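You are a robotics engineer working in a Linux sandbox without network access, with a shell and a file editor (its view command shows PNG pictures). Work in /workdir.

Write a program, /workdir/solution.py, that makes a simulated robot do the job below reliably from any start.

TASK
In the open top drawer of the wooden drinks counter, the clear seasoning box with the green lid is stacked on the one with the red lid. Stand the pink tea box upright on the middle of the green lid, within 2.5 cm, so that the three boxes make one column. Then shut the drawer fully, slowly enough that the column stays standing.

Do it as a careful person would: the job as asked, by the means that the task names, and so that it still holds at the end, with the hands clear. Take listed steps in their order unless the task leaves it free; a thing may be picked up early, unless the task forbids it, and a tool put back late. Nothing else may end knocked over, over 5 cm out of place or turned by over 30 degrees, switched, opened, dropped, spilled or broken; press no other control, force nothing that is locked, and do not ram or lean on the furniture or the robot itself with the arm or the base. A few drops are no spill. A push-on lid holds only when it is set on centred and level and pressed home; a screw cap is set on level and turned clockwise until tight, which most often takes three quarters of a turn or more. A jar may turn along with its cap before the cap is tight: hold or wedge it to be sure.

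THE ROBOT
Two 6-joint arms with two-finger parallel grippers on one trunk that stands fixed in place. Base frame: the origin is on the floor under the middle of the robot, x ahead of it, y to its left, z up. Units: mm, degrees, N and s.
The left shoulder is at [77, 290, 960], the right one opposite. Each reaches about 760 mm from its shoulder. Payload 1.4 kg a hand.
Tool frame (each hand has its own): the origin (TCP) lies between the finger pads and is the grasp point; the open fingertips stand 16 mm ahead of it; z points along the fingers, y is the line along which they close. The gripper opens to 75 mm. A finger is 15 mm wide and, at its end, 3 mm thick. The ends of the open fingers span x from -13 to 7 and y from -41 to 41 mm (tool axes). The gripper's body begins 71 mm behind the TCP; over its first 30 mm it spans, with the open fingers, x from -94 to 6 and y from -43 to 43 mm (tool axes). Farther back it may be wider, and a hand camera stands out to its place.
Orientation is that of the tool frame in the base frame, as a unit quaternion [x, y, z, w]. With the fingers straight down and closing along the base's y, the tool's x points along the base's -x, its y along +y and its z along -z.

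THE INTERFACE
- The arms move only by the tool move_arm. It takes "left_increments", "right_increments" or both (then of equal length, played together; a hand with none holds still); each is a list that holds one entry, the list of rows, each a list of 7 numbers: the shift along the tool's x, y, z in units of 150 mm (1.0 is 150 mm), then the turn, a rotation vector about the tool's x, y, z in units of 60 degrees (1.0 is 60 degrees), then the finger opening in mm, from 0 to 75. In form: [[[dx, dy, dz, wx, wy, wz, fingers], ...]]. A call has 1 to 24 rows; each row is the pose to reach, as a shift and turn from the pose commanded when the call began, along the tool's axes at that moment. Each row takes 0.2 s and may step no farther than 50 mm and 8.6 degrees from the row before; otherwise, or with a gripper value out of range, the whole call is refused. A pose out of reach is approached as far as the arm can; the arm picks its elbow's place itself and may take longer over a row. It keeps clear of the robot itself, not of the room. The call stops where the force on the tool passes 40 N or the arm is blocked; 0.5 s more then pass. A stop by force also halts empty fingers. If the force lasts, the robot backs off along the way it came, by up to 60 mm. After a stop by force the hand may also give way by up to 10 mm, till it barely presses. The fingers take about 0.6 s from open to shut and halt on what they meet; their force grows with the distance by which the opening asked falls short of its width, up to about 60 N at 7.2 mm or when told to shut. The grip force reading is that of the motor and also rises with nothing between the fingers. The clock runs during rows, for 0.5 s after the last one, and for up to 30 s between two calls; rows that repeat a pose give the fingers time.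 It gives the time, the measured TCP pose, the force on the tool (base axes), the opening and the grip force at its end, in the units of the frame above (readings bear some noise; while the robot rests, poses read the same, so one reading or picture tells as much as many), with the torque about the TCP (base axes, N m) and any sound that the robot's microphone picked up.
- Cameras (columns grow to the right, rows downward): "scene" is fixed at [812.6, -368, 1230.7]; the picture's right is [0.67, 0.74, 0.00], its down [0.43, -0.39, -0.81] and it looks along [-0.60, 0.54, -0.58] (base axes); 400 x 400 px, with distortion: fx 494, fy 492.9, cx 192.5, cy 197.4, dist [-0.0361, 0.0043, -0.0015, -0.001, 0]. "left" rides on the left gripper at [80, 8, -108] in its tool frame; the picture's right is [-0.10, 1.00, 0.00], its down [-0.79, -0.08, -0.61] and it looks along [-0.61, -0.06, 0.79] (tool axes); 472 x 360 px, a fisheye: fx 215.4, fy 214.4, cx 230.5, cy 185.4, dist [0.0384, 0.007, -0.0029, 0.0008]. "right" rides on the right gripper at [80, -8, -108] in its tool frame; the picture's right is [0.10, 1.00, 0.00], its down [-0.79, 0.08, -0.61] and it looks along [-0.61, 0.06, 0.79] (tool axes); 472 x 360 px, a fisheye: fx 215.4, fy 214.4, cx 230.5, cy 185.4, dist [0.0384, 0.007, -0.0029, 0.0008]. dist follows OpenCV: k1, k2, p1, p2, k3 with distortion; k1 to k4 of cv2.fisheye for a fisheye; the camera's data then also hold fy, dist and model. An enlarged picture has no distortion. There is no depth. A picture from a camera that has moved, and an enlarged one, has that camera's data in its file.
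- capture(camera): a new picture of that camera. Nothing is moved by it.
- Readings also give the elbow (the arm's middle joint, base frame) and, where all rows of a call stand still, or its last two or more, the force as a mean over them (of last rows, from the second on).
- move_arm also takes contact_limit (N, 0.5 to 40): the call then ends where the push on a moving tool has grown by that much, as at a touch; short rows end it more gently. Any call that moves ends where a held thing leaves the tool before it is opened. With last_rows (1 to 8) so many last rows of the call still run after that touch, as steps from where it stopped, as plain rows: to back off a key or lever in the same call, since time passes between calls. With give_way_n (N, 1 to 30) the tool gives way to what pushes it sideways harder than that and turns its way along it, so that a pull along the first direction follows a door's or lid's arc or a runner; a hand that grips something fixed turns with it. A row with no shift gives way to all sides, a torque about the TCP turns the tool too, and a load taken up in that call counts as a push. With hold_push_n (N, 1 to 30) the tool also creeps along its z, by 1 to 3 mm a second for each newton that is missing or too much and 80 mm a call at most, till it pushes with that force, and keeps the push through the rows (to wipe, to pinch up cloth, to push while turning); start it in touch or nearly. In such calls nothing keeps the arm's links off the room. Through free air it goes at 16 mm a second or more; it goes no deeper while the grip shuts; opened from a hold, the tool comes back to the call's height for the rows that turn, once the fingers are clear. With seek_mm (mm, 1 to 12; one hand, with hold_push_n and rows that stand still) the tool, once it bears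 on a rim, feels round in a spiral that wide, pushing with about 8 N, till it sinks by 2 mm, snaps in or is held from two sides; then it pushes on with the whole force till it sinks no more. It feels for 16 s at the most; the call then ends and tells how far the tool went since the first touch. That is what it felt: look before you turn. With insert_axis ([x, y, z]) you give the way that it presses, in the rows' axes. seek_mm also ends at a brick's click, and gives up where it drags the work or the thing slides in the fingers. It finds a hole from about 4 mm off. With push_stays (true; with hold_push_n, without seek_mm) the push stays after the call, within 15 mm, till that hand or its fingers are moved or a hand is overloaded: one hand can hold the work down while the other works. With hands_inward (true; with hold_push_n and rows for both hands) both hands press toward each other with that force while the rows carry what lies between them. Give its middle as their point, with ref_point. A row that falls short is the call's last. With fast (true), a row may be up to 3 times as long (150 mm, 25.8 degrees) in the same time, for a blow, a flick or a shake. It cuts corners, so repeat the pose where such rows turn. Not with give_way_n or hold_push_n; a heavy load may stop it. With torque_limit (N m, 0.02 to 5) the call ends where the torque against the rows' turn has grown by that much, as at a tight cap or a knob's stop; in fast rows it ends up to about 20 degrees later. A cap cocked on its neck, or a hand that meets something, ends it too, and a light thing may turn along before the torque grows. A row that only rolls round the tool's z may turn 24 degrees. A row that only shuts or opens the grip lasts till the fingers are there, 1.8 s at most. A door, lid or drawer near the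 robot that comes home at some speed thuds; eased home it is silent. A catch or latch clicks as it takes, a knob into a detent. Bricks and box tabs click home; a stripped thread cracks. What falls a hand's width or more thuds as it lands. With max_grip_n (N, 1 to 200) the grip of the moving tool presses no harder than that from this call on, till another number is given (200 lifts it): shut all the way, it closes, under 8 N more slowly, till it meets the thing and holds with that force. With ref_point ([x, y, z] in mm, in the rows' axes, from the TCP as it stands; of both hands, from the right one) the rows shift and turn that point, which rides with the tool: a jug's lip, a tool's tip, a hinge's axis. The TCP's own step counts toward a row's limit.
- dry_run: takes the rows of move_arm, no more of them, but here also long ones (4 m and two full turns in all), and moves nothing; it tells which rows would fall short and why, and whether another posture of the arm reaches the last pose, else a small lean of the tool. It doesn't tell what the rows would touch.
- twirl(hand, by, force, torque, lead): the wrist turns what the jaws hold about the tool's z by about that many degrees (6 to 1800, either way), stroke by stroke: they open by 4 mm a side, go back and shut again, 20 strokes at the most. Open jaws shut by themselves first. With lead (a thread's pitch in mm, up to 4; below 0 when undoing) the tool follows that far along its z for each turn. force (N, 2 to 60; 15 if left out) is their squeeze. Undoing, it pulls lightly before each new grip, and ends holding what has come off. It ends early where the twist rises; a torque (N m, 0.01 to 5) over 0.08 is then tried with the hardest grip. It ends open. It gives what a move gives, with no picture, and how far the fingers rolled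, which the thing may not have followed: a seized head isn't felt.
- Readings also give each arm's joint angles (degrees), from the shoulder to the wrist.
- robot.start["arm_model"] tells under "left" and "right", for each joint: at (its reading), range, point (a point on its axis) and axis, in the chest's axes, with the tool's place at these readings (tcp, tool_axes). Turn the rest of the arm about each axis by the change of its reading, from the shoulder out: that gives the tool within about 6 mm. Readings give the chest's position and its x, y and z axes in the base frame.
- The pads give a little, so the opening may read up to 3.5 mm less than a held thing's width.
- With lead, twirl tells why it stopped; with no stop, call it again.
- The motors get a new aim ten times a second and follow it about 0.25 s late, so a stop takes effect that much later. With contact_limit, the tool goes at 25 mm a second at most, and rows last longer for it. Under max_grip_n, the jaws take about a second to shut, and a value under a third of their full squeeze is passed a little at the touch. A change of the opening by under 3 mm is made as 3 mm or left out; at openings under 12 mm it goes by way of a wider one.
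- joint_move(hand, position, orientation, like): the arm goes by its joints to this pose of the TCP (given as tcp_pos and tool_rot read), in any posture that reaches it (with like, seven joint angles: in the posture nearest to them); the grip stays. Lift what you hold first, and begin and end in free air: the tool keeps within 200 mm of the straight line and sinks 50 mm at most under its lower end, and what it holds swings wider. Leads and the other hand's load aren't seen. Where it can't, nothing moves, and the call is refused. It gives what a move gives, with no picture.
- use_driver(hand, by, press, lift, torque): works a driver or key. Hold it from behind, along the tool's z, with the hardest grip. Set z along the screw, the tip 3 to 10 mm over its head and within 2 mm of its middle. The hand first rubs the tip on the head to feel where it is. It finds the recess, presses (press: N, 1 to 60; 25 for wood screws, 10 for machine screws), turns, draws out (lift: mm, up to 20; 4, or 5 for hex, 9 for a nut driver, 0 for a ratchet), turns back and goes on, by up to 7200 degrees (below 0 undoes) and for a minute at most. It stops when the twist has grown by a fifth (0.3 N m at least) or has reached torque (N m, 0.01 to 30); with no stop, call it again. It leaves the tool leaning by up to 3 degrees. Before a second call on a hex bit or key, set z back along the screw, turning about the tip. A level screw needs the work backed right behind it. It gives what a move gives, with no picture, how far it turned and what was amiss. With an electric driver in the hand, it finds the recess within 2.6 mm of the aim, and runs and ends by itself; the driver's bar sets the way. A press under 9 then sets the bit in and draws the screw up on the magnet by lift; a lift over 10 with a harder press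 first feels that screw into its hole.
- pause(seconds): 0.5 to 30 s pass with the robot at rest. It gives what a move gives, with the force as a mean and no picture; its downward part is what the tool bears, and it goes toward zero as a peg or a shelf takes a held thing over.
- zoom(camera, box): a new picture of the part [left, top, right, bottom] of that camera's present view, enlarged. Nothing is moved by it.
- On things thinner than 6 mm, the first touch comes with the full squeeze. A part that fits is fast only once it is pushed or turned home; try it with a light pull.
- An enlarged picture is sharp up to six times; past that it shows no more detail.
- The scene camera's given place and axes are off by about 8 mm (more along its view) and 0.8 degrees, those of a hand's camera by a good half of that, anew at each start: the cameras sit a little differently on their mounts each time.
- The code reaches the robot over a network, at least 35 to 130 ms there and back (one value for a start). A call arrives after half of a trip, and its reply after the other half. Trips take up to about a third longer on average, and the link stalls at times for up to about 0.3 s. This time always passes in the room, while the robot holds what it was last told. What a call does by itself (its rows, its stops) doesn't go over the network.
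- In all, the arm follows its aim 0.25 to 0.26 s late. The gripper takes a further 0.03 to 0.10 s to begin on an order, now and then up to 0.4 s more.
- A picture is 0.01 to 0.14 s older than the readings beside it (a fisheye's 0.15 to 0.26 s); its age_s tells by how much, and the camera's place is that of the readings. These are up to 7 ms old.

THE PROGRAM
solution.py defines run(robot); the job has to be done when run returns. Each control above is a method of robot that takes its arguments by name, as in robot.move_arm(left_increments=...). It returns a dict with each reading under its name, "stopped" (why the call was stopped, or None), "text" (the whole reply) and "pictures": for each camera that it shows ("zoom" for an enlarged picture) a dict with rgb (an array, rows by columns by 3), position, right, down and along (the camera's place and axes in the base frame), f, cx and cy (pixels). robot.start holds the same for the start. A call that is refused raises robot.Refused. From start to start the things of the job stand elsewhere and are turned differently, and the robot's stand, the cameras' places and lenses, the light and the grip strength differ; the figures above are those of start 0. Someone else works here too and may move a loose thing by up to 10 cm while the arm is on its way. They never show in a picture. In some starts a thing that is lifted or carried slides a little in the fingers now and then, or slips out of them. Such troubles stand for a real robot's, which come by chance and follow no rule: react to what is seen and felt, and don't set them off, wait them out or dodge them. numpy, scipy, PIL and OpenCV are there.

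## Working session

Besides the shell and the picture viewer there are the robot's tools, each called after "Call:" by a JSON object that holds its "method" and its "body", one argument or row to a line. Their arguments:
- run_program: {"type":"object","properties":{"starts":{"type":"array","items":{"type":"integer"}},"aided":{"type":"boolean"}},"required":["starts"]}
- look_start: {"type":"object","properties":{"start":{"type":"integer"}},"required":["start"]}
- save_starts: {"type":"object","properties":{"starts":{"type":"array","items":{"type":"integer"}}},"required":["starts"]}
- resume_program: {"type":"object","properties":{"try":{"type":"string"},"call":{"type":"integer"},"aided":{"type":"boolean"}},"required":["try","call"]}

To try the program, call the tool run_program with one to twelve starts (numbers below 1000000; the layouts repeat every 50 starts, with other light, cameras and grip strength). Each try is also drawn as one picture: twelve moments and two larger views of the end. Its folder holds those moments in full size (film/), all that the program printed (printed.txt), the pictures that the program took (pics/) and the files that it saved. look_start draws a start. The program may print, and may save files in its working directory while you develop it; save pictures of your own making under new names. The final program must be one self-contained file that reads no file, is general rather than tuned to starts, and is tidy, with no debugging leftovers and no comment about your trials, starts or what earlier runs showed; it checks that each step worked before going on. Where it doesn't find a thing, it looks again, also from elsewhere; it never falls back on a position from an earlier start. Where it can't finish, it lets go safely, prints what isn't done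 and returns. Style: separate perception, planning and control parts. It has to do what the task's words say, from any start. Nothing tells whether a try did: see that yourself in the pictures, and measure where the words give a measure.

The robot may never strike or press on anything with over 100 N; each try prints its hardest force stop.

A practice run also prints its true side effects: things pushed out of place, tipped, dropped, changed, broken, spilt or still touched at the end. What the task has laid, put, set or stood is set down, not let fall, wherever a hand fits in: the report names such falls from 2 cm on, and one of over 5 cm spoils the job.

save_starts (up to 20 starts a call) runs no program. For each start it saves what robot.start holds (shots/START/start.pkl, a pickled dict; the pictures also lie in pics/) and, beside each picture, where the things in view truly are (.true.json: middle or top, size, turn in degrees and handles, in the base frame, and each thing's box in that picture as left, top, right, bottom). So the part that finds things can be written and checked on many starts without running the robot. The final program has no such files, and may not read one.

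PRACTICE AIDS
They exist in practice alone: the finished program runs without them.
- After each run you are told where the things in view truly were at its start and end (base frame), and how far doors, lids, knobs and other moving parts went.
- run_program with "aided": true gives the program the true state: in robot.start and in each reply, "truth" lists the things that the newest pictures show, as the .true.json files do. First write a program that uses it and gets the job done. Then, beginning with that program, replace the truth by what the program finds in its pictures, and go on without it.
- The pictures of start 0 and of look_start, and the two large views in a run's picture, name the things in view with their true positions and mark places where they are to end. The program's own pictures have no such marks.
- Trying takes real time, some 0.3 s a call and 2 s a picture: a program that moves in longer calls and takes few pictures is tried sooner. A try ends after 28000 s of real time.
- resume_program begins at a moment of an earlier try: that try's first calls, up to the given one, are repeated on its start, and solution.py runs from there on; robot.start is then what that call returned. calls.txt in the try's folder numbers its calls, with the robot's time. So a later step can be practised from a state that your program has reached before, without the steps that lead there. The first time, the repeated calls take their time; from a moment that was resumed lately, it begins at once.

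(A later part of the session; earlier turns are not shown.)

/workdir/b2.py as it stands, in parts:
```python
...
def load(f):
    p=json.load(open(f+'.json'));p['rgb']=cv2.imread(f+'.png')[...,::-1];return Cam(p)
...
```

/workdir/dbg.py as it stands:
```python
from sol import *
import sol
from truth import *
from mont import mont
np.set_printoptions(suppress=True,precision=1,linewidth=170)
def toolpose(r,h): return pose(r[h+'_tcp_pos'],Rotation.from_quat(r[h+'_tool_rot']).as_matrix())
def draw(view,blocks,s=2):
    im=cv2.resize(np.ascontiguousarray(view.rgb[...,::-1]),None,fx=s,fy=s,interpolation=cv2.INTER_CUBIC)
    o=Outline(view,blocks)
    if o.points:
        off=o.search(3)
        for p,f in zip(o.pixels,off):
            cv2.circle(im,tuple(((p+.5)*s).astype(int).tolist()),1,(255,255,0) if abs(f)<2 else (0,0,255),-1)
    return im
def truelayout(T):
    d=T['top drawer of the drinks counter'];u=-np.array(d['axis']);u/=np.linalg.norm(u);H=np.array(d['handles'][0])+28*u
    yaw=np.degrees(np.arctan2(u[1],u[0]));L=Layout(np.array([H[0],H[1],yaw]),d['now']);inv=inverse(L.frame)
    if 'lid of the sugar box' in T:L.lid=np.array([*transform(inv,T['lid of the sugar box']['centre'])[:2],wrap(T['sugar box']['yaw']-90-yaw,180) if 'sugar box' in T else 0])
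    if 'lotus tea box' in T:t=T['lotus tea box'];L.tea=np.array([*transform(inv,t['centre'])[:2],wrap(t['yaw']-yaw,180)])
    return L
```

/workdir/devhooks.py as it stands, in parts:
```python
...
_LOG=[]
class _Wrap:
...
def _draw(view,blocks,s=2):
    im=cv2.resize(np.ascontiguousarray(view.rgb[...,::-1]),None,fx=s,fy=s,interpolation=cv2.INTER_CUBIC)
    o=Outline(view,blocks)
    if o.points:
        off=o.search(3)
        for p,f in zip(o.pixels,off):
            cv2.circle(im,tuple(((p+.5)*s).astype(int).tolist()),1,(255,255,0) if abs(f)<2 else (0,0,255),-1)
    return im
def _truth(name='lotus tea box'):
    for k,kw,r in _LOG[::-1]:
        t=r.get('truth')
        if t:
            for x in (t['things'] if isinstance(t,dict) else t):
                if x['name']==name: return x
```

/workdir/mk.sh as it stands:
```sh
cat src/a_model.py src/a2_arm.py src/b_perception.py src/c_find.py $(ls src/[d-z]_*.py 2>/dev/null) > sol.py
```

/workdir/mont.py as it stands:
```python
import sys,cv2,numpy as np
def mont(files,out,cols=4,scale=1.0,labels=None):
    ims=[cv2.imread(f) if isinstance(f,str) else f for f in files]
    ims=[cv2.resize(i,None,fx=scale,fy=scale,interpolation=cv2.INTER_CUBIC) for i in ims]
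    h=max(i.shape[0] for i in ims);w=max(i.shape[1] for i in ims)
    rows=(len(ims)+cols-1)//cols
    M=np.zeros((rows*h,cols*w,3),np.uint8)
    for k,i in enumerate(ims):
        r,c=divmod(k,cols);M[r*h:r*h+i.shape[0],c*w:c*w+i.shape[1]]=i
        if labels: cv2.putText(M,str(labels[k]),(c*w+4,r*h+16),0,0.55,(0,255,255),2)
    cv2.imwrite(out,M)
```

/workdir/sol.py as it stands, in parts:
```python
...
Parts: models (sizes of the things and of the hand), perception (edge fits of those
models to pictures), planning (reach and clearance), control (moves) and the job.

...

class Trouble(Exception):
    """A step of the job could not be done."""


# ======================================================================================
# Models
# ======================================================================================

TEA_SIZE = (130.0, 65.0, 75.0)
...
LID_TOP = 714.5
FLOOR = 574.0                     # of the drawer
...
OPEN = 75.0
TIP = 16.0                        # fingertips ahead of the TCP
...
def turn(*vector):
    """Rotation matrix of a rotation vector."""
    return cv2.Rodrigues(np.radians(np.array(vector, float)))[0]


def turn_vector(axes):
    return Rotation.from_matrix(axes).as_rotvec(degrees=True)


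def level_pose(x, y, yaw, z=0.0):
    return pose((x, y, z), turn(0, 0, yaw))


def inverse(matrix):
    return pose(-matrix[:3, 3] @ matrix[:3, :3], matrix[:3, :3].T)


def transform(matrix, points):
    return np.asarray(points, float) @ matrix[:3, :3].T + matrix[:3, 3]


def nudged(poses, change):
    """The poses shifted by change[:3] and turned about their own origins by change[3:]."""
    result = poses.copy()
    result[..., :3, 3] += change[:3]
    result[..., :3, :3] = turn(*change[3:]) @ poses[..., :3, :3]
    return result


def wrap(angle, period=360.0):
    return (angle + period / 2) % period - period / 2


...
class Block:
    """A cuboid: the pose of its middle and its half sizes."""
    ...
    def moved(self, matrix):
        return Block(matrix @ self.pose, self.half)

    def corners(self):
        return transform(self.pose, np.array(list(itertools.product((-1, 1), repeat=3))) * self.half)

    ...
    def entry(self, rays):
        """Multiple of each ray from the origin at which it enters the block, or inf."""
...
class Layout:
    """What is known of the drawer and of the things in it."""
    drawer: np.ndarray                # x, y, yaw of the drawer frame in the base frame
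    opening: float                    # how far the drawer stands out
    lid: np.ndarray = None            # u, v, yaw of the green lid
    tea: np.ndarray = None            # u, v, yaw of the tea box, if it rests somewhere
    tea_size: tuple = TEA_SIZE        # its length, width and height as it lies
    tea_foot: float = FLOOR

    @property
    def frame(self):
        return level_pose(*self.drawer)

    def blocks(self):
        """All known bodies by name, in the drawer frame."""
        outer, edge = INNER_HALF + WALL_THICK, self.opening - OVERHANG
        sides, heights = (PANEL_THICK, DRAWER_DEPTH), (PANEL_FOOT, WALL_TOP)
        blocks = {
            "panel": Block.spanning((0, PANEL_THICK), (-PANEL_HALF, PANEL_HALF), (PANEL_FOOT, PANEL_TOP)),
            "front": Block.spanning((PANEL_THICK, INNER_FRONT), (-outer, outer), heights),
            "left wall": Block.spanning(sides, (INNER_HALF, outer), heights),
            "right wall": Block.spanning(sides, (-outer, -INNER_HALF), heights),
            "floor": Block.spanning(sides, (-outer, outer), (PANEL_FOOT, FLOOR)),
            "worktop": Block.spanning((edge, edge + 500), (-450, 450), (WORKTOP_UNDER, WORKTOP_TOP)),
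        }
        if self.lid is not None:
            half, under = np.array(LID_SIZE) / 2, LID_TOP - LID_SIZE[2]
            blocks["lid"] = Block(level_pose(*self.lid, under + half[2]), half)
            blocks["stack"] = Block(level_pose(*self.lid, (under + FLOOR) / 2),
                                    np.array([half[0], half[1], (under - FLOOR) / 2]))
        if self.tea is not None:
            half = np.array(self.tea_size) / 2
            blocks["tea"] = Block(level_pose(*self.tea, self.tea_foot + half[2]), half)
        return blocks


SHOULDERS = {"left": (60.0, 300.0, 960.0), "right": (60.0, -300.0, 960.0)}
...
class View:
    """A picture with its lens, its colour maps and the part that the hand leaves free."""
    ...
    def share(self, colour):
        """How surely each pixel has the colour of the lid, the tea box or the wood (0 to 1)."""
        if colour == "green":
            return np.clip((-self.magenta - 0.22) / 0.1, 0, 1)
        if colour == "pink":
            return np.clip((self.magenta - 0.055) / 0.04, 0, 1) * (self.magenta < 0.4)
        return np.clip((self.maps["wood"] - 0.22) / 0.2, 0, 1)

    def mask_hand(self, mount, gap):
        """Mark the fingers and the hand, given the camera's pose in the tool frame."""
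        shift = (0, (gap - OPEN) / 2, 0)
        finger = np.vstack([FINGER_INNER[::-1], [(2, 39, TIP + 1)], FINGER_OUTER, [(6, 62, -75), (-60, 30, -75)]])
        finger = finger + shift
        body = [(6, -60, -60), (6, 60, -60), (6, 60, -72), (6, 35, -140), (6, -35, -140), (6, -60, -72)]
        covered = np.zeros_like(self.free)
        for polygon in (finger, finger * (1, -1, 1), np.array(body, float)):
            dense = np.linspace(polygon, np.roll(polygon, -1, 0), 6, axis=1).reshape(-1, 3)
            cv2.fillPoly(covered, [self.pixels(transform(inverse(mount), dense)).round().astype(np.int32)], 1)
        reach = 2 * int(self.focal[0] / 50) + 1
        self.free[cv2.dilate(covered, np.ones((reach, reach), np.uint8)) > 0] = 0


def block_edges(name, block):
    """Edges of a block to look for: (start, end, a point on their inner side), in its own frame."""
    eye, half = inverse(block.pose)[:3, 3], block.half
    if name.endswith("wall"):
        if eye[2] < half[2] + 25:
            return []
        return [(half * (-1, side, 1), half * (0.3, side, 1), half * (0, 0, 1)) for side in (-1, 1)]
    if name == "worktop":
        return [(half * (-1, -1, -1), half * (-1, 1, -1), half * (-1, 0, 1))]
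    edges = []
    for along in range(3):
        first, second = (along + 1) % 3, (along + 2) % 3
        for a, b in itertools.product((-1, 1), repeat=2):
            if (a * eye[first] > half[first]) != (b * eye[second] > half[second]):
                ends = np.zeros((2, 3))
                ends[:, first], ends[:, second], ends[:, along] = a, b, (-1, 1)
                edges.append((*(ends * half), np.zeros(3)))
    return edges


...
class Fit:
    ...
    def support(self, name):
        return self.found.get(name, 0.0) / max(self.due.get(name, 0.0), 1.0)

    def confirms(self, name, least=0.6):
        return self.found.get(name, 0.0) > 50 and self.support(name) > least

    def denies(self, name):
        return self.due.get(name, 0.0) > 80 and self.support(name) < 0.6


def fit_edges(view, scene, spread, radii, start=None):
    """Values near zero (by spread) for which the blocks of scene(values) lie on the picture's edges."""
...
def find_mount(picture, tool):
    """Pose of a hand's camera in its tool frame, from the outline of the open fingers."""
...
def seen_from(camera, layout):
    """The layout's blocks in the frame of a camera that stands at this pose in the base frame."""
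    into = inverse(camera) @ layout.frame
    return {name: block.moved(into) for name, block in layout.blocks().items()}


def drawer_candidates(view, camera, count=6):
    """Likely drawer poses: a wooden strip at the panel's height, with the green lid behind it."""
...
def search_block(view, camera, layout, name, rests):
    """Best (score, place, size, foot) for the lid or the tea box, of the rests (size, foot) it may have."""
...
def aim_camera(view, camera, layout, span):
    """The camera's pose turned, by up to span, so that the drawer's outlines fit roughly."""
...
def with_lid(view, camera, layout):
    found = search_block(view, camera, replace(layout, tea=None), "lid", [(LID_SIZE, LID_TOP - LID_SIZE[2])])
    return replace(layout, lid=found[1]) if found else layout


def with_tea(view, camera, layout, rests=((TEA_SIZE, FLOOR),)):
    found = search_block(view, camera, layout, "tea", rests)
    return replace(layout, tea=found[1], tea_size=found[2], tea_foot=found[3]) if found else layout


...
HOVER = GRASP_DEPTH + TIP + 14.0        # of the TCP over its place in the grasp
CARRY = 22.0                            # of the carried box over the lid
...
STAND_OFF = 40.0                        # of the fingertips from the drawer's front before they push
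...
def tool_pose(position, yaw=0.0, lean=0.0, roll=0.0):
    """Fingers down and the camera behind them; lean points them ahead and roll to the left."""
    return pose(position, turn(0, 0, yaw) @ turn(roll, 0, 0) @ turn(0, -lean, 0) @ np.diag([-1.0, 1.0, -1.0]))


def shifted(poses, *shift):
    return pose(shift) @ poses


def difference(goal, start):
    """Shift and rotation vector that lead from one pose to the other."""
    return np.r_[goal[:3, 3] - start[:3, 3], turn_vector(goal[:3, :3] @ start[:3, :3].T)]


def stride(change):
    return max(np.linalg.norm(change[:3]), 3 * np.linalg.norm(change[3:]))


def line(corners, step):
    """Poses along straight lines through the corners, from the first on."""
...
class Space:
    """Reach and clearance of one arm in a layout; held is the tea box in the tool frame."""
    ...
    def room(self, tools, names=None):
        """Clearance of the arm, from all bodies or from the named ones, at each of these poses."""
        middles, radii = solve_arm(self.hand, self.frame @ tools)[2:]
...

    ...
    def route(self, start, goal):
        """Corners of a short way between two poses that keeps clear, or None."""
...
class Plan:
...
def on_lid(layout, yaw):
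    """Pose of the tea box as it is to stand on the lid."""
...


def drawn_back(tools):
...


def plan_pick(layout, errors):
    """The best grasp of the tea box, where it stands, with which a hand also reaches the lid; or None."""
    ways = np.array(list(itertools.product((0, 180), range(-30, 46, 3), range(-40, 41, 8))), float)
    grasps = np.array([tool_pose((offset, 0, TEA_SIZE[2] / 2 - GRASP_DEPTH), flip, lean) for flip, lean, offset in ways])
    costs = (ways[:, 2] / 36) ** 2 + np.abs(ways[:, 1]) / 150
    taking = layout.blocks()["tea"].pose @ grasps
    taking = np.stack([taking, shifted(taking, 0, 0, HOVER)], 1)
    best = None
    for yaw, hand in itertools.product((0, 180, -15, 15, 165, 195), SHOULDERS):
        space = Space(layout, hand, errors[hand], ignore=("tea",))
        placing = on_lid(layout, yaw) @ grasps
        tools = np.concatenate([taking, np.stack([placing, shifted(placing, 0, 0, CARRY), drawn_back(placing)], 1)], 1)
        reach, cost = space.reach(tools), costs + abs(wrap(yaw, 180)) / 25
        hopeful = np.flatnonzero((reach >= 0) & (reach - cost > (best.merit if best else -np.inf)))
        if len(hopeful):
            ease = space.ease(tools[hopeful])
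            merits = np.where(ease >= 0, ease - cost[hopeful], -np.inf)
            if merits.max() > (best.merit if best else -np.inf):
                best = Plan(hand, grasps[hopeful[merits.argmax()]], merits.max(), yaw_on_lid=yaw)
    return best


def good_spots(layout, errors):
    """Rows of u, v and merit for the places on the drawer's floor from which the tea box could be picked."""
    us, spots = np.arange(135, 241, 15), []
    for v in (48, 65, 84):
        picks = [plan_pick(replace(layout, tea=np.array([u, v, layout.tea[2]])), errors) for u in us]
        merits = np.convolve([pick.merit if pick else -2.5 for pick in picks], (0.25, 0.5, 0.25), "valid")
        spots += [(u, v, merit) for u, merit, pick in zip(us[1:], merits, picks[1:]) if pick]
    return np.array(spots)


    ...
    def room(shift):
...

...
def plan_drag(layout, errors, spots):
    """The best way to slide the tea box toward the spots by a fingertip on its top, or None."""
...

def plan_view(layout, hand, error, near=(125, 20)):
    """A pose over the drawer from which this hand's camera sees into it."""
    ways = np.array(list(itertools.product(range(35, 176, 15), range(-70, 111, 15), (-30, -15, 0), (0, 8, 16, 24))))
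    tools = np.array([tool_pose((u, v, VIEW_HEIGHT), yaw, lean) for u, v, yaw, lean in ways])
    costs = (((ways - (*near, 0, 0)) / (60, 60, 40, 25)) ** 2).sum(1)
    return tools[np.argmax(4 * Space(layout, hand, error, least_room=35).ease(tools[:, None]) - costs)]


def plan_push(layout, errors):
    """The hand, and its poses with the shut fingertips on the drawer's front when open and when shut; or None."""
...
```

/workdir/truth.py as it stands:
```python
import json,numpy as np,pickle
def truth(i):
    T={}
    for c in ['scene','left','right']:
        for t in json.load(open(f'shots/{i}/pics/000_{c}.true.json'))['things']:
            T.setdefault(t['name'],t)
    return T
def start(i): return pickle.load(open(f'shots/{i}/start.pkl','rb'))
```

```bash
cd /workdir && python - <<'EOF'
s=open('src/a_model.py').read()
s=s.replace('''class Trouble(Exception):
    """A step of the job could not be done."""
''','''class Trouble(Exception):
    """A step of the job could not be done."""


class Setback(Trouble):
    """A step went wrong in a way that a fresh look and a new plan may mend."""
''')
s=s.replace('''    def blocks(self):
        """All known bodies by name, in the drawer frame."""''','''    @property
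    def tea_on_lid(self):
        return self.tea is not None and self.tea_foot == LID_TOP

    def pushed_in(self, distance):
        return replace(self, drawer=self.drawer + distance * self.frame[:3, 0], opening=self.opening - distance)

    def blocks(self):
        """All known bodies by name, in the drawer frame."""''')
open('src/a_model.py','w').write(s)

s=open('src/b_perception.py').read()
old=s[s.index("        covered = np.zeros_like(self.free)"):s.index("def block_edges")]
new='''        for polygon in (finger, finger * (1, -1, 1), np.array(body, float)):
            self.mask(transform(inverse(mount), polygon))

    def mask(self, polygon):
        """Mark what a polygon, given in the camera's frame, hides."""
        dense = np.linspace(polygon, np.roll(polygon, -1, 0), 6, axis=1).reshape(-1, 3)
        covered = cv2.fillPoly(np.zeros_like(self.free), [self.pixels(dense).round().astype(np.int32)], 1)
        reach = 2 * int(self.focal[0] / 50) + 1
        self.free[cv2.dilate(covered, np.ones((reach, reach), np.uint8)) > 0] = 0

    def mask_block(self, block):
        for face in ((0, 1, 3, 2), (4, 5, 7, 6), (0, 1, 5, 4), (2, 3, 7, 6), (0, 2, 6, 4), (1, 3, 7, 5)):
            self.mask(block.corners()[list(face)])


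'''
s=s.replace(old,new)
open('src/b_perception.py','w').write(s)

s=open('src/c_find.py').read()
i=s.index('def with_tea')
s=s[:i]+'''def with_tea(view, camera, layout):
    length, width, height = TEA_SIZE
    rests = [(TEA_SIZE, FLOOR), (TEA_SIZE, LID_TOP)]
    rests += [(size, FLOOR) for size in ((length, height, width), (height, width, length))]
    found = search_block(view, camera, layout, "tea", rests)
    return replace(layout, tea=found[1], tea_size=found[2], tea_foot=found[3]) if found else layout


def find_drawer(view, camera, spread, hints=()):
    """The layout from one picture and perhaps some hints at the drawer's pose, or None."""
    best = (-np.inf, None)
    for drawer in [*hints, *drawer_candidates(view, camera)]:
        layout = with_lid(view, camera, Layout(drawer, 300.0))
        if layout.lid is None:
            continue
        _, layout, fit = refine(view, camera, layout, spread, (20, 20, 4), 30, 10, (10, 8, 6, 4, 3, 2.5))
        merit = sum(fit.found.values()) - 0.3 * sum(fit.due.values())
        walls = sorted(fit.support(wall) for wall in ("left wall", "right wall") if fit.due.get(wall, 0) > 50)
        sound = fit.confirms("panel", 0.7) and fit.confirms("lid", 0.75) and walls and walls[-1] > 0.7
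        if sound and walls[0] > 0.35 and merit > best[0]:
            best = (merit, layout)
    return best[1]


def track(view, camera, layout, doubt, afresh):
    """A hand camera's pose and the layout, brought up to date by its picture; or None if that doesn't fit.

    The things in the drawer are searched for afresh if asked, or if they aren't where they were.
    """
    fixed = replace(layout, tea=None) if afresh else layout
    if doubt > 12:
        camera = aim_camera(view, camera, fixed, 7)
    spread = (15, 2) if doubt > 12 else (4, 1)
    found_camera, found, fit = refine(view, camera, fixed, spread, thing_spread=2 if afresh else 0.5)
    if fit.denies("lid") and not layout.tea_on_lid:
        found_camera, found, fit = refine(view, camera, replace(fixed, lid=None), spread)
        found = with_lid(view, found_camera, found)
        found_camera, found, fit = refine(view, found_camera, found, (4, 1), thing_spread=4)
        if not fit.confirms("lid"):
            return None
    if afresh or fit.denies("tea"):
        found_camera, found, fit = refine(view, camera, replace(found, tea=None), spread, thing_spread=0.5)
        found = with_tea(view, found_camera, found)
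        found_camera, found, fit = refine(view, found_camera, found, (4, 1), thing_spread=3)
        if not fit.confirms("tea", 0.5):
            found = replace(found, tea=None)
    due, seen = sum(fit.due.values()), sum(fit.found.values())
    return (found_camera, found) if seen > 120 and seen > 0.5 * due else None


def find_held(view, mount, held):
    """The tea box in the tool frame, where it may have slid between the fingers; or None."""
    pixels = np.argwhere(view.free[::6, ::6])[:, ::-1] * 6
    rays, votes = view.rays(pixels), 2 * view.share("pink")[pixels[:, 1], pixels[:, 0]] - 1

    def slid(change):
        return Block(nudged(held.pose, change), held.half)

    def scene(change):
        return {"tea": slid(change).moved(inverse(mount))}

    def overlap(change):
        return votes[np.isfinite(scene(change)["tea"].entry(rays))].sum()

    changes = np.array(list(itertools.product(range(-24, 25, 8), (0,), range(-8, 33, 8), (0,), range(-40, 41, 8), (0,))))
    starts = [np.zeros(6)] + sorted(changes, key=overlap)[-3:]
    fits = [fit_edges(view, scene, (8, 1, 8, 0.7, 8, 0.7), (12, 8, 6, 4, 3), start) for start in starts]
    best = max(fits, key=lambda fit: fit.found.get("tea", 0))
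    return slid(best.values) if best.confirms("tea", 0.5) else None
'''
open('src/c_find.py','w').write(s)

s=open('src/d_plan.py').read()
s=s.replace('''def good_spots(''','''def plan_place(layout, hand, error, held):
    """The tool pose that stands the held box best on the lid, or None."""
    ways = np.array(list(itertools.product((0, 180), range(-24, 25, 8), (-8, 0, 8), (-8, 0, 8), (-6, -3, 0, 3, 6))), float)
    tools = np.array([shifted(on_lid(layout, flip + yaw), du, dv, 0) @ pose(axes=turn(0, tilt, 0))
                      for flip, yaw, du, dv, tilt in ways]) @ inverse(held.pose)
    ease = Space(layout, hand, error).ease(np.stack([tools, shifted(tools, 0, 0, CARRY), drawn_back(tools)], 1))
    merits = np.where(ease > -0.5, 2 * np.minimum(ease, 0.5), -np.inf) - np.abs(ways[:, 1:]) @ (0.02, 0.08, 0.12, 0.15)
    return tools[merits.argmax()] if np.isfinite(merits.max()) else None


def good_spots(''')
s=s.replace('''def plan_view(''','''def plan_step(layout, errors, spots):
    """What to do with the tea box next: to pick it or, from where that is awkward, to drag it; or None."""
    pick = plan_pick(layout, errors)
    if layout.tea_on_lid or not len(spots) or (pick and pick.merit > spots[:, 2].max() - 0.9):
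        return pick
    return plan_drag(layout, errors, spots) or pick


def plan_view(''')
s=s.replace("costs = (ways[:, 2] / 36) ** 2 + np.abs(ways[:, 1]) / 150","costs = (ways[:, 2] / 36) ** 2 + np.abs(ways[:, 1]) / 150 + ways[:, 0] / 600")
s=s.replace("np.array([u, v, layout.tea[2]])","np.array([u, v, 0.0])")
s=s.replace("""    us, spots = np.arange(135, 241, 15), []
""","""    layout, us, spots = replace(layout, tea_size=TEA_SIZE, tea_foot=FLOOR), np.arange(135, 241, 15), []
""")
open('src/d_plan.py','w').write(s)
EOF
cat > src/e_control.py <<'EOF'


# ======================================================================================
# Control
# ======================================================================================

ROW_TIME, MOST_ROWS = 0.2, 24
GRIP_FORCE = 14.0
PARKED = {"left": tool_pose((235, 310, 1000)), "right": tool_pose((235, -310, 1000))}


class Arm:
    """One arm, moved by its true poses in the base frame; error leads from its readings to those."""

    def __init__(self, robot, hand):
        self.robot, self.hand = robot, hand
        self.take(robot.start)
        self.command, self.opening, self.held = self.read, OPEN, None
        self.error, self.doubt = np.zeros(6), 30.0
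        picture = robot.start["pictures"][hand]
        self.given_mount = inverse(self.read) @ View(picture).pose
        mount = find_mount(picture, self.read)
        self.mount = self.given_mount if mount is None else mount

    def take(self, reply):
        self.read = pose(reply[self.hand + "_tcp_pos"], Rotation.from_quat(reply[self.hand + "_tool_rot"]).as_matrix())
        self.gap, self.force = reply[self.hand + "_finger_gap"], np.array(reply[self.hand + "_wrist_force"])

    @property
    def pose(self):
        return nudged(self.read, self.error)

    @property
    def lag(self):
        return difference(self.read, self.command)

    def view(self, picture=None):
        """A picture of the hand's camera, new unless one is given."""
        view = View(picture or self.robot.capture(camera=self.hand)["pictures"][self.hand])
        view.mask_hand(self.mount, self.gap)
        self.read = view.pose @ inverse(self.given_mount)
        return view

    def play(self, aims, **options):
        """Command these poses, one a row."""
        for first in range(0, len(aims), MOST_ROWS):
            part, before = aims[first:first + MOST_ROWS], self.read
            steps = inverse(self.command) @ part
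            rows = [[*(step[:3, 3] / 150).tolist(), *(turn_vector(step[:3, :3]) / 60).tolist(), float(self.opening)]
                    for step in steps]
            reply = self.robot.move_arm(**{self.hand + "_increments": [rows]}, **options)
            self.take(reply)
            self.command = part[-1]
            self.doubt = min(self.doubt + 0.06 * stride(difference(self.read, before)), 30.0)
            if reply["stopped"] or "out of reach" in reply["text"]:
                self.command = self.read
                raise Setback(f"the {self.hand} arm stopped: {reply['stopped'] or 'out of reach'}")

    def follow(self, corners, speed, keep_lag=False):
        """Go through these true poses; with keep_lag the command stays as far ahead as it is now."""
        offset = self.error + keep_lag * self.lag
        aims = line([self.command] + [nudged(corner, -offset) for corner in corners], speed * ROW_TIME)
        self.play(np.concatenate([aims[1:], aims[-1:]]))

    def settle(self, goal, tolerance=1.5):
        """Creep up to a near pose in free air, in spite of the joints' friction."""
        for _ in range(5):
            if stride(difference(goal, self.pose) * (1, 1, 0.5, 0.5, 0.5, 0.5)) < tolerance:
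                return
            self.follow([goal], 40, keep_lag=True)

    def relax(self):
        """Stop pressing on what the hand touches."""
        self.follow([self.pose], 40)

    def grip(self, opening, force=GRIP_FORCE):
        self.opening = opening
        self.play(np.array([self.command] * 6), max_grip_n=force)
EOF
cat > src/f_job.py <<'EOF'


# ======================================================================================
# The job
# ======================================================================================

MOST_ROUNDS = 16
WELL_CENTRED = 12.0               # of the tea box on the lid


class Job:
    def __init__(self, robot):
        self.robot = robot
        self.arms = {hand: Arm(robot, hand) for hand in SHOULDERS}
        self.arm, self.layout, self.spots = None, None, None

    @property
    def errors(self):
        return {hand: arm.error for hand, arm in self.arms.items()}

    @property
    def here(self):
        """Pose of the working hand in the drawer frame."""
        return inverse(self.layout.frame) @ self.arm.pose

    def space(self, **options):
        return Space(self.layout, self.arm.hand, self.arm.error, self.arm.gap, self.arm.held, **options)

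    def scene_view(self):
        return View(self.robot.capture(camera="scene")["pictures"]["scene"])

    # ---------------------------------------------------------------------------- looking

    def find_things(self):
        hints = []
        for hand, arm in self.arms.items():
            view = arm.view(self.robot.start["pictures"][hand])
            hints.append(find_drawer(view, arm.pose @ arm.mount, (2, 1.5)))
            arm.follow([PARKED[hand]], 200)
        hints = [hint for hint in hints[::-1] if hint]
        view = self.scene_view()
        layout = find_drawer(view, view.pose, (6, 0.6), [hint.drawer for hint in hints])
        if layout:
            layout = with_tea(view, view.pose, layout)
        self.layout = layout or next(iter(hints), None)
        if self.layout is None:
            raise Trouble("the drawer with the green lid was not found")

    def look(self, afresh=False):
        """Bring the layout and the working arm's error up to date; whether the picture allowed it."""
        arm = self.arm
        view = arm.view()
        if arm.held is not None:
            arm.held = find_held(view, arm.mount, arm.held) or arm.held
            view.mask_block(arm.held.moved(inverse(arm.mount)))
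        found = track(view, arm.pose @ arm.mount, self.layout, arm.doubt, afresh)
        if found:
            camera, self.layout = found
            arm.error, arm.doubt = difference(camera @ inverse(arm.mount), arm.read), 3.0
        return bool(found)

    def survey(self):
        """Look the drawer over from above, from several places if need be."""
        for near in ((125, 20), (125, 90), (170, -40), (60, 20)):
            self.move(plan_view(self.layout, self.arm.hand, self.arm.error, near))
            if self.look(afresh=True) and self.layout.tea is not None:
                return
        raise Trouble("the tea box was not found in the drawer")

    # ----------------------------------------------------------------------------- moving

    def way_to(self, goal):
        way = self.space().route(self.here, goal)
        if way is None:
            raise Setback("no clear way for the hand")
        return way

    def move(self, goal, speed=130):
        self.arm.follow(self.layout.frame @ np.array(self.way_to(goal)[1:]), speed)

    def work_with(self, hand):
        if self.arm is not None and self.arm.hand != hand:
            self.move(inverse(self.layout.frame) @ PARKED[self.arm.hand], 200)
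        self.arm = self.arms[hand]

    def travel(self, goal):
        """Go to the pose that goal() gives, and look again wherever the room gets tight."""
        for _ in range(10):
            poses = line(self.way_to(goal()), 10.0)
            gone = 10.0 * np.arange(len(poses))
            tight = (self.space().room(poses) < self.arm.doubt + 0.08 * gone) & (gone > 50)
            count = tight.argmax() if tight.any() else len(poses)
            self.arm.follow(self.layout.frame @ poses[count - 1:0:-2][::-1], 110)
            self.look()
            if count == len(poses) and stride(difference(goal(), poses[-1])) < 12:
                return
        raise Setback("the hand did not get to its place")

    def hover(self, tool, height):
        """Bring the hand to this height over a pose that is given in the tea box's frame."""
        planned = self.layout.tea

        def above(extra):
            if self.layout.tea is None or np.linalg.norm(wrap(self.layout.tea - planned, 180)) > 12:
                raise Setback("the tea box has been moved")
            if abs(self.layout.tea[2] - planned[2]) > 90:
                self.layout.tea[2] = planned[2] + wrap(self.layout.tea[2] - planned[2], 180)
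            return shifted(self.layout.blocks()["tea"].pose @ tool, 0, 0, height + extra)

        self.travel(lambda: above(30))
        self.arm.follow([self.layout.frame @ above(8)], 60, keep_lag=True)
        self.look()
        self.arm.settle(self.layout.frame @ above(0))
        return above(-height)

    # ----------------------------------------------------------------------- the tea box

    def pick(self, plan):
        arm = self.arm
        grasp = self.hover(plan.tool, HOVER - 6)
        arm.follow([self.layout.frame @ grasp], 50, keep_lag=True)
        if self.here[2, 3] - grasp[2, 3] > 12:
            arm.follow([self.layout.frame @ shifted(grasp, 0, 0, HOVER)], 60)
            raise Setback("a finger met the top of the tea box")
        arm.grip(0)
        if not TEA_SIZE[1] - 8 < arm.gap < TEA_SIZE[1] + 5:
            arm.grip(OPEN)
            arm.follow([self.layout.frame @ shifted(grasp, 0, 0, HOVER)], 60)
            raise Setback("the fingers missed the tea box")
        arm.held = Block(inverse(plan.tool), np.array(TEA_SIZE) / 2)
        self.layout = replace(self.layout, tea=None)
        arm.follow([self.layout.frame @ shifted(grasp, 0, 0, 35)], 60)
        self.look()

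    def place(self):
        arm = self.arm

        def standing():
            tool = plan_place(self.layout, arm.hand, arm.error, arm.held)
            if tool is None:
                raise Setback("the lid is out of reach with this grasp")
            return tool

        self.travel(lambda: shifted(standing(), 0, 0, CARRY + 5))
        self.set_down(standing())

    def set_down(self, tool):
        arm, goal = self.arm, self.layout.frame @ tool
        arm.settle(shifted(goal, 0, 0, 14), 2.5)
        for depth in (4, -4, -10, -16, -22):
            before = arm.pose[2, 3]
            arm.follow([shifted(goal, 0, 0, max(depth, before - goal[2, 3] - 10))], 25, keep_lag=True)
            if depth < 0 and before - arm.pose[2, 3] < 2.5:
                break
        box = self.here @ arm.held.pose
        arm.grip(OPEN)
        arm.held = None
        self.layout = replace(self.layout, tea=np.r_[box[:2, 3], np.degrees(np.arctan2(box[1, 0], box[0, 0]))],
                              tea_foot=LID_TOP)
        arm.follow([drawn_back(arm.pose)], 60)

    def drag(self, plan):
        raise Trouble("no drag yet")

    def column_stands(self):
        return self.layout.tea_on_lid and np.linalg.norm((self.layout.tea - self.layout.lid)[:2]) < WELL_CENTRED

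    def build_column(self):
        self.spots = good_spots(self.layout, self.errors)
        plan = self.layout.tea is not None and plan_step(self.layout, self.errors, self.spots)
        self.work_with(plan.hand if plan else "right")
        for _ in range(MOST_ROUNDS):
            try:
                self.survey()
                if self.column_stands():
                    return
                plan = plan_step(self.layout, self.errors, self.spots)
                if plan is None:
                    raise Trouble("no hand can get at the tea box")
                if plan.hand != self.arm.hand:
                    self.work_with(plan.hand)
                elif plan.shift is not None:
                    self.drag(plan)
                else:
                    self.pick(plan)
                    self.place()
            except Setback as setback:
                print(f"Trying again: {setback}.")
                if self.arm.held is not None:
                    raise Trouble("held")
        raise Trouble("the tea box did not come to stand on the lid")

    # ------------------------------------------------------------------------ the drawer

    def shut_drawer(self):
        hand, (first, last) = plan_push(self.layout, self.errors)
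        self.work_with(hand)
        arm, frame, opening = self.arm, self.layout.frame, self.layout.opening
        if arm.doubt > 12:
            self.move(plan_view(self.layout, hand, arm.error))
            self.look()
        arm.grip(0, 10)
        self.move(shifted(first, -STAND_OFF, 0, 0))
        arm.settle(frame @ shifted(first, -15, 0, 0), 4)
        rest = arm.lag

        def at(depth):
            part = np.clip(depth / opening, 0, 1)
            return frame @ shifted(nudged(first, part * difference(last, first)), depth - part * opening, 0, 0)

        def depth():
            return transform(self.here, (0, 0, TIP))[0]

        for _ in range(30):
            before = depth()
            step = 30 if before < opening - 55 else 12
            arm.follow([at(before + step)], 45 if step > 20 else 20, keep_lag=True)
            print("push", round(depth(), 1), "lag", arm.lag - rest, "off", difference(arm.pose, at(depth())), "F", arm.force @ frame[:3, :3])
            if depth() - before < 2 and arm.force @ frame[:3, 0] < -28:
                break
        self.layout = self.layout.pushed_in(opening)
        arm.relax()
        arm.follow([at(depth() - 80)], 80)


def run(robot):
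    job = Job(robot)
    try:
        job.find_things()
        job.build_column()
        job.shut_drawer()
    except (Trouble, robot.Refused) as trouble:
        print(f"Not done: {trouble}.")
EOF
cat > dev2.py <<'EOF'

_TF=[None]
def _tf():
    d=_truth('top drawer of the drinks counter')
    if d and _TF[0] is None:
        u=-np.array(d['axis']);u/=np.linalg.norm(u);H=np.array(d['handles'][0])+27.4*u
        _TF[0]=level_pose(H[0],H[1],np.degrees(np.arctan2(u[1],u[0])))
    return _TF[0]
_DBG={}
def _patch():
    g=globals()
    r0=g['refine']
    def refine(view,camera,layout,*a,**k):
        o=r0(view,camera,layout,*a,**k);_DBG['last']=(view,o);return o
    g['refine']=refine
    l0=Job.look
    def look(s,*a,**k):
        d0=s.arm.doubt;st=(s.layout,s.arm.error.copy(),d0,s.arm.held,s.arm.gap,s.arm.mount,s.arm.given_mount,s.arm.hand,a,k)
        ok=l0(s,*a,**k);view,(cam,L,fit)=_DBG['last'];t=_truth();L=s.layout;_LOG.append(('look',{},st))
        tf=_tf()
        print('LOOK #%d'%s.robot.n,'ok' if ok else 'FAIL','d%.0f'%d0,'err',s.arm.error,'at',s.here[:3,3],'lid',L.lid,'op%.0f'%L.opening,'tea',L.tea,L.tea_foot,L.tea_size if L.tea_size!=TEA_SIZE else '',
              'TRUE',t and tf is not None and (transform(inverse(tf),t['centre']),round(wrap(t['yaw']-np.degrees(np.arctan2(tf[1,0],tf[0,0])),180)),t.get('tilt')),' '.join('%s%.2f/%d'%(k[:2],fit.support(k),fit.due[k]) for k in fit.due),
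              '' if s.arm.held is None else ('HELD',s.arm.held.pose[:3,3],'box',(s.here@s.arm.held.pose)[:3,3],turn_vector((s.here@s.arm.held.pose)[:3,:3])))
        im=_draw(view,seen_from(cam,L))
        if s.arm.held is not None:
            b=s.arm.held.moved(inverse(s.arm.mount))
            for p in view.pixels(b.corners()): cv2.circle(im,tuple(((p+.5)*2).astype(int).tolist()),4,(0,255,255),1)
        cv2.imwrite('o_%03d.png'%s.robot.n,im)
        return ok
    Job.look=look
    for name in ('plan_step','plan_push'):
        def mk(f,name):
            def w(*a,**k):
                t0=_time.time();o=f(*a,**k)
                if isinstance(o,Plan):print('PLAN',o.hand,'m%.1f'%o.merit,'z',o.tool[:3,2]*10,'x',o.tool[:3,0]*10,'p',o.tool[:3,3],'shift',o.shift,'%.1fs'%(_time.time()-t0))
                else:print('PLAN',name,o and (o[0],[(t[:3,2]*10,t[:3,3]) for t in o[1]]))
                return o
            return w
        g[name]=mk(g[name],name)
    f0=Job.find_things
    def ft(s):
        f0(s);tf=_tf();print('FOUND',s.layout,'TRUE',tf is not None and tf[:2,3])
    Job.find_things=ft
_patch()
_run=run
def run(robot):
    robot=_Wrap(robot)
    try:_run(robot)
    finally:
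        _pk.dump(_LOG,open('log.pkl','wb'));print('\n'*3+'.'*1900)
EOF
cat > dev.sh <<'EOF'
sh mk.sh; cat sol.py devhooks.py dev2.py > solution.py; python -c "import solution"
EOF
sed -i "s/print('\\\\n'\*3+'.'\*1900)/print('END')/" dev2.py; sh dev.sh; tail -3 dev2.py
```

```text
    try:_run(robot)
    finally:
        _pk.dump(_LOG,open('log.pkl','wb'));print('END')
```

Call:
{"method": "run_program", "body": {
  "starts": [12],
  "aided": true
}}

```text
start 12: the program crashed; ended at 18 s after 5 calls; force stops 0; side effects: none; picture: runs/008_start12/film.png
truly, at the start (base frame, mm): lotus tea box middle [421.0, 103.0, 611.0], turned -135.0 degrees; lid of the sugar box middle [491.0, -32.0, 714.0], turned to -0.0 degrees (shut 0.0, open 110.0); top drawer of the drinks counter middle [479.0, 62.0, 647.0], slid to 300.0 (shut 0.0, open 391.0); bowl of soybeans middle [424.0, 396.0, 868.0], turned 135.0 degrees; dessert bowl middle [605.0, 322.0, 866.0], turned 135.0 degrees; juice jug middle [291.0, 489.0, 898.0], turned -135.0 degrees; sugar box middle [488.0, -35.0, 678.0], turned 135.0 degrees; lid of the salt box middle [491.0, -32.0, 642.0], turned to -0.0 degrees (shut 0.0, open 110.0); dessert bowl middle [700.0, 226.0, 866.0], turned 135.0 degrees; salt box middle [488.0, -35.0, 606.0], turned 135.0 degrees; dessert spoon middle [537.0, 199.0, 575.0], turned 135.0 degrees; dessert spoon middle [570.0, 236.0, 575.0], turned 135.0 degrees; takeaway cup middle [757.0, 49.0, 890.0], turned 135.0 degrees
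truly, at the end (base frame, mm): lotus tea box middle [421.0, 103.0, 611.0], turned -135.0 degrees; lid of the sugar box middle [491.0, -32.0, 714.0], turned to -0.0 degrees (shut 0.0, open 110.0); top drawer of the drinks counter middle [479.0, 62.0, 647.0], slid to 300.0 (shut 0.0, open 391.0); sugar box middle [488.0, -35.0, 678.0], turned 135.0 degrees; lid of the salt box middle [491.0, -32.0, 642.0], turned to -0.0 degrees (shut 0.0, open 110.0); salt box middle [488.0, -35.0, 606.0], turned 135.0 degrees; takeaway cup middle [757.0, 49.0, 890.0], turned 135.0 degrees; dessert bowl middle [700.0, 226.0, 866.0], turned 135.0 degrees; dessert spoon middle [591.0, 81.0, 575.0], turned 135.0 degrees; dessert bowl middle [605.0, 322.0, 866.0], turned 135.0 degrees; bowl of soybeans middle [424.0, 396.0, 868.0], turned 135.0 degrees; dessert spoon middle [537.0, 199.0, 575.0], turned 135.0 degrees; dessert spoon middle [570.0, 236.0, 575.0], turned 135.0 degrees; takeaway cup middle [824.0, -18.0, 890.0], turned 135.0 degrees; dessert spoon middle [677.0, 129.0, 575.0], turned 135.0 degrees
truly, parts that move: lid of the sugar box turns from 0 (shut) to 110 (open) degrees: -0 at the start, -0 to -0 on the way, -0 at the end; top drawer of the drinks counter slides from 0 (shut) to 391 (open) mm: 300 at the start, 300 to 300 on the way, 300 at the end; lid of the salt box turns from 0 (shut) to 110 (open) degrees: -0 at the start, -0 to -0 on the way, -0 at the end
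   #1 t3.1 left rows 6 d [107.4 112.3 -42. ] at [236.2, 309.3, 999.2] F [2.9, -0.7, 1.8] gap 75.0 0.1   
   #2 t6.6 right rows 7 d [ 130.3 -160.6  -55.7] at [238.2, -310.1, 999.6] F [2.7, 0.6, 1.6] gap 75.0 0.1   
FOUND Layout(drawer=array([346.8, -64.3,  44.2]), opening=np.float64(246.63892705171816), lid=array([134.3, -74.5,   0.2]), tea=array([192.7,  89.4,   1.4]), tea_size=(130.0, 75.0, 65.0), tea_foot=574.0) TRUE [344.4 -72.6]
PLAN left m-0.5 z [ 4.5  0.  -8.9] x [-8.9  0.  -4.5] p [-16.    0.   11.5] shift None 0.2s
   #4 t17.4 left rows 16 d [-166.  -293.7  115. ] at [400.9, 18.0, 888.3] F [-5.9, 4.2, -0.5] gap 75.0 0.0   
Traceback (most recent call last):
  File "solution.py", line 1353, in run
    try:_run(robot)
        ~~~~^^^^^^^
  File "solution.py", line 1268, in run
    job.build_column()
    ~~~~~~~~~~~~~~~~^^
  File "solution.py", line 1212, in build_column
    self.survey()
    ~~~~~~~~~~~^^
  File "solution.py", line 1104, in survey
    if self.look(afresh=True) and self.layout.tea is not None:
       ~~~~~~~~~^^^^^^^^^^^^^
  File "solution.py", line 1325, in look
    tf=_tf()
  File "solution.py", line 1309, in _tf
    d=_truth('top drawer of the drinks counter')
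  File "solution.py", line 1302, in _truth
    t=r.get('truth')
      ^^^^^
AttributeError: 'tuple' object has no attribute 'get'

During handling of the above exception, another exception occurred:

Traceback (most recent call last):
  File "solution.py", line 1355, in run
    _pk.dump(_LOG,open('log.pkl','wb'));print('END')
    ~~~~~~~~^^^^^^^^^^^^^^^^^^^^^^^^^^^
_pickle.PicklingError: Can't pickle <class '<run_path>.Layout'>: import of module '<run_path>' failed
```

```bash
cd /workdir && python - <<'EOF'
s=open('dev2.py').read()
s=s.replace("st=(s.layout,s.arm.error.copy(),d0,s.arm.held,s.arm.gap,s.arm.mount,s.arm.given_mount,s.arm.hand,a,k)",
 "st=dict(layout=dict(vars(s.layout)),error=s.arm.error.copy(),doubt=d0,held=None if s.arm.held is None else s.arm.held.pose,gap=s.arm.gap,mount=s.arm.mount,given=s.arm.given_mount,hand=s.arm.hand,a=a,k=k)")
open('dev2.py','w').write(s)
EOF
ls runs/008_start12/pics; cat > t5.py <<'EOF'
from dbg import *
import json,glob
def loadpic(f):
    d=json.load(open(f.replace('.png','.json')));d['rgb']=cv2.imread(f)[...,::-1].copy();return d
if __name__=='__main__':
    f=sorted(glob.glob('runs/008_start12/pics/*scene.png'))[-1];v=View(loadpic(f))
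    L=find_drawer(v,v.pose,(6,.6));print(L)
    cam,L2,fit=refine(v,v.pose,L,(6,.6));print(fit)
    a=draw(v,seen_from(cam,L2));cam,L2,fit=refine(v,v.pose,replace(L,opening=300),(6,.6),opening_spread=5);print(fit,L2)
    mont([a,draw(v,seen_from(cam,L2))],'m.png',2)
EOF
python t5.py
```

```text
000_left.json
000_left.png
000_right.json
000_right.png
000_scene.json
000_scene.png
004_scene.json
004_scene.png
007_left.json
007_left.png
NoneTraceback (most recent call last):
  File "/workdir/t5.py", line 8, in <module>
    cam,L2,fit=refine(v,v.pose,L,(6,.6));print(fit)
               ~~~~~~^^^^^^^^^^^^^^^^^^^
  File "/workdir/sol.py", line 613, in refine
    fit = fit_edges(view, lambda values: seen_from(*changed(values)), spread, radii)
  File "/workdir/sol.py", line 456, in fit_edges
    blocks = scene(values)
  File "/workdir/sol.py", line 613, in <lambda>
    fit = fit_edges(view, lambda values: seen_from(*changed(values)), spread, radii)
                                                    ~~~~~~~^^^^^^^^
  File "/workdir/sol.py", line 607, in changed
    layout, drawer=layout.drawer + values[6:9], opening=layout.opening + values[9],
                   ^^^^^^^^^^^^^
AttributeError: 'NoneType' object has no attribute 'drawer'
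```

View /workdir/m.png

```text
The path /workdir/m.png does not exist. Please provide a valid path.
```

```bash
cd /workdir && cat > t6.py <<'EOF'
from t5 import *
f=sorted(glob.glob('runs/008_start12/pics/*scene.png'))[-1];v=View(loadpic(f))
L=truelayout(truth(12));cam,L2,fit=refine(v,v.pose,L,(6,.6));print(L2,fit)
a=draw(v,seen_from(cam,L2))
L=Layout(drawer=np.array([346.8, -64.3,  44.2]), opening=246.6, lid=np.array([134.3, -74.5,   0.2]));cam,L2,fit=refine(v,v.pose,L,(6,.6));print(L2,fit)
print(drawer_candidates(v,v.pose))
mont([a,draw(v,seen_from(cam,L2))],'m.png',2)
EOF
python t6.py
```

```text
Layout(drawer=array([344.8, -72.2,  45. ]), opening=np.float64(300.78039501666615), lid=array([133.3, -74.5,  -0. ]), tea=array([179. ,  71.5,   0.2]), tea_size=(130.0, 65.0, 75.0), tea_foot=574.0) Fit(values=array([  0.9,  -6.1, -10.3,  -0.8,   0.3,   0.7,   0. ,   0. ,   0. ,   0.8,   1.5,   0.4,  -0. ,   1.2,   1.5,   0.2]), due={'panel': np.float64(294.73465755700727), 'left wall': np.float64(362.98922013417234), 'right wall': np.float64(472.9773785608919), 'worktop': np.float64(411.60874075498236), 'lid': np.float64(234.91524286614606), 'tea': np.float64(267.639669923588)}, found={'panel': np.float64(294.73465755700727), 'left wall': np.float64(354.98204821566935), 'right wall': np.float64(402.35671477192193), 'worktop': np.float64(163.11493720160223), 'lid': np.float64(234.9152428661461), 'tea': np.float64(262.88024869212234)})
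Layout(drawer=array([346.8, -64.3,  44.2]), opening=np.float64(246.48003807938179), lid=array([134.2, -74.6,   0.2]), tea=None, tea_size=(130.0, 65.0, 75.0), tea_foot=574.0) Fit(values=array([-0.2, -0.7, -7.5, -0.9,  0.1,  0.1,  0. ,  0. ,  0. , -0.1, -0.1, -0.1,  0. ,  0. ,  0. ,  0. ]), due={'panel': np.float64(295.0688124756673), 'left wall': np.float64(290.2117469766567), 'right wall': np.float64(377.9546938507005), 'worktop': np.float64(404.45741282666415), 'lid': np.float64(234.45051645324736)}, found={'panel': np.float64(294.23651850273643), 'left wall': np.float64(282.215861314677), 'right wall': np.float64(347.49767283718074), 'worktop': np.float64(42.531525156492506), 'lid': np.float64(234.4505164532474)})
[array([328., -28.,  46.]), array([312., -16.,  40.]), array([348., -36.,  52.]), array([296.,   8.,  37.]), array([344., 208., -41.]), array([344., 196., -32.])]
```

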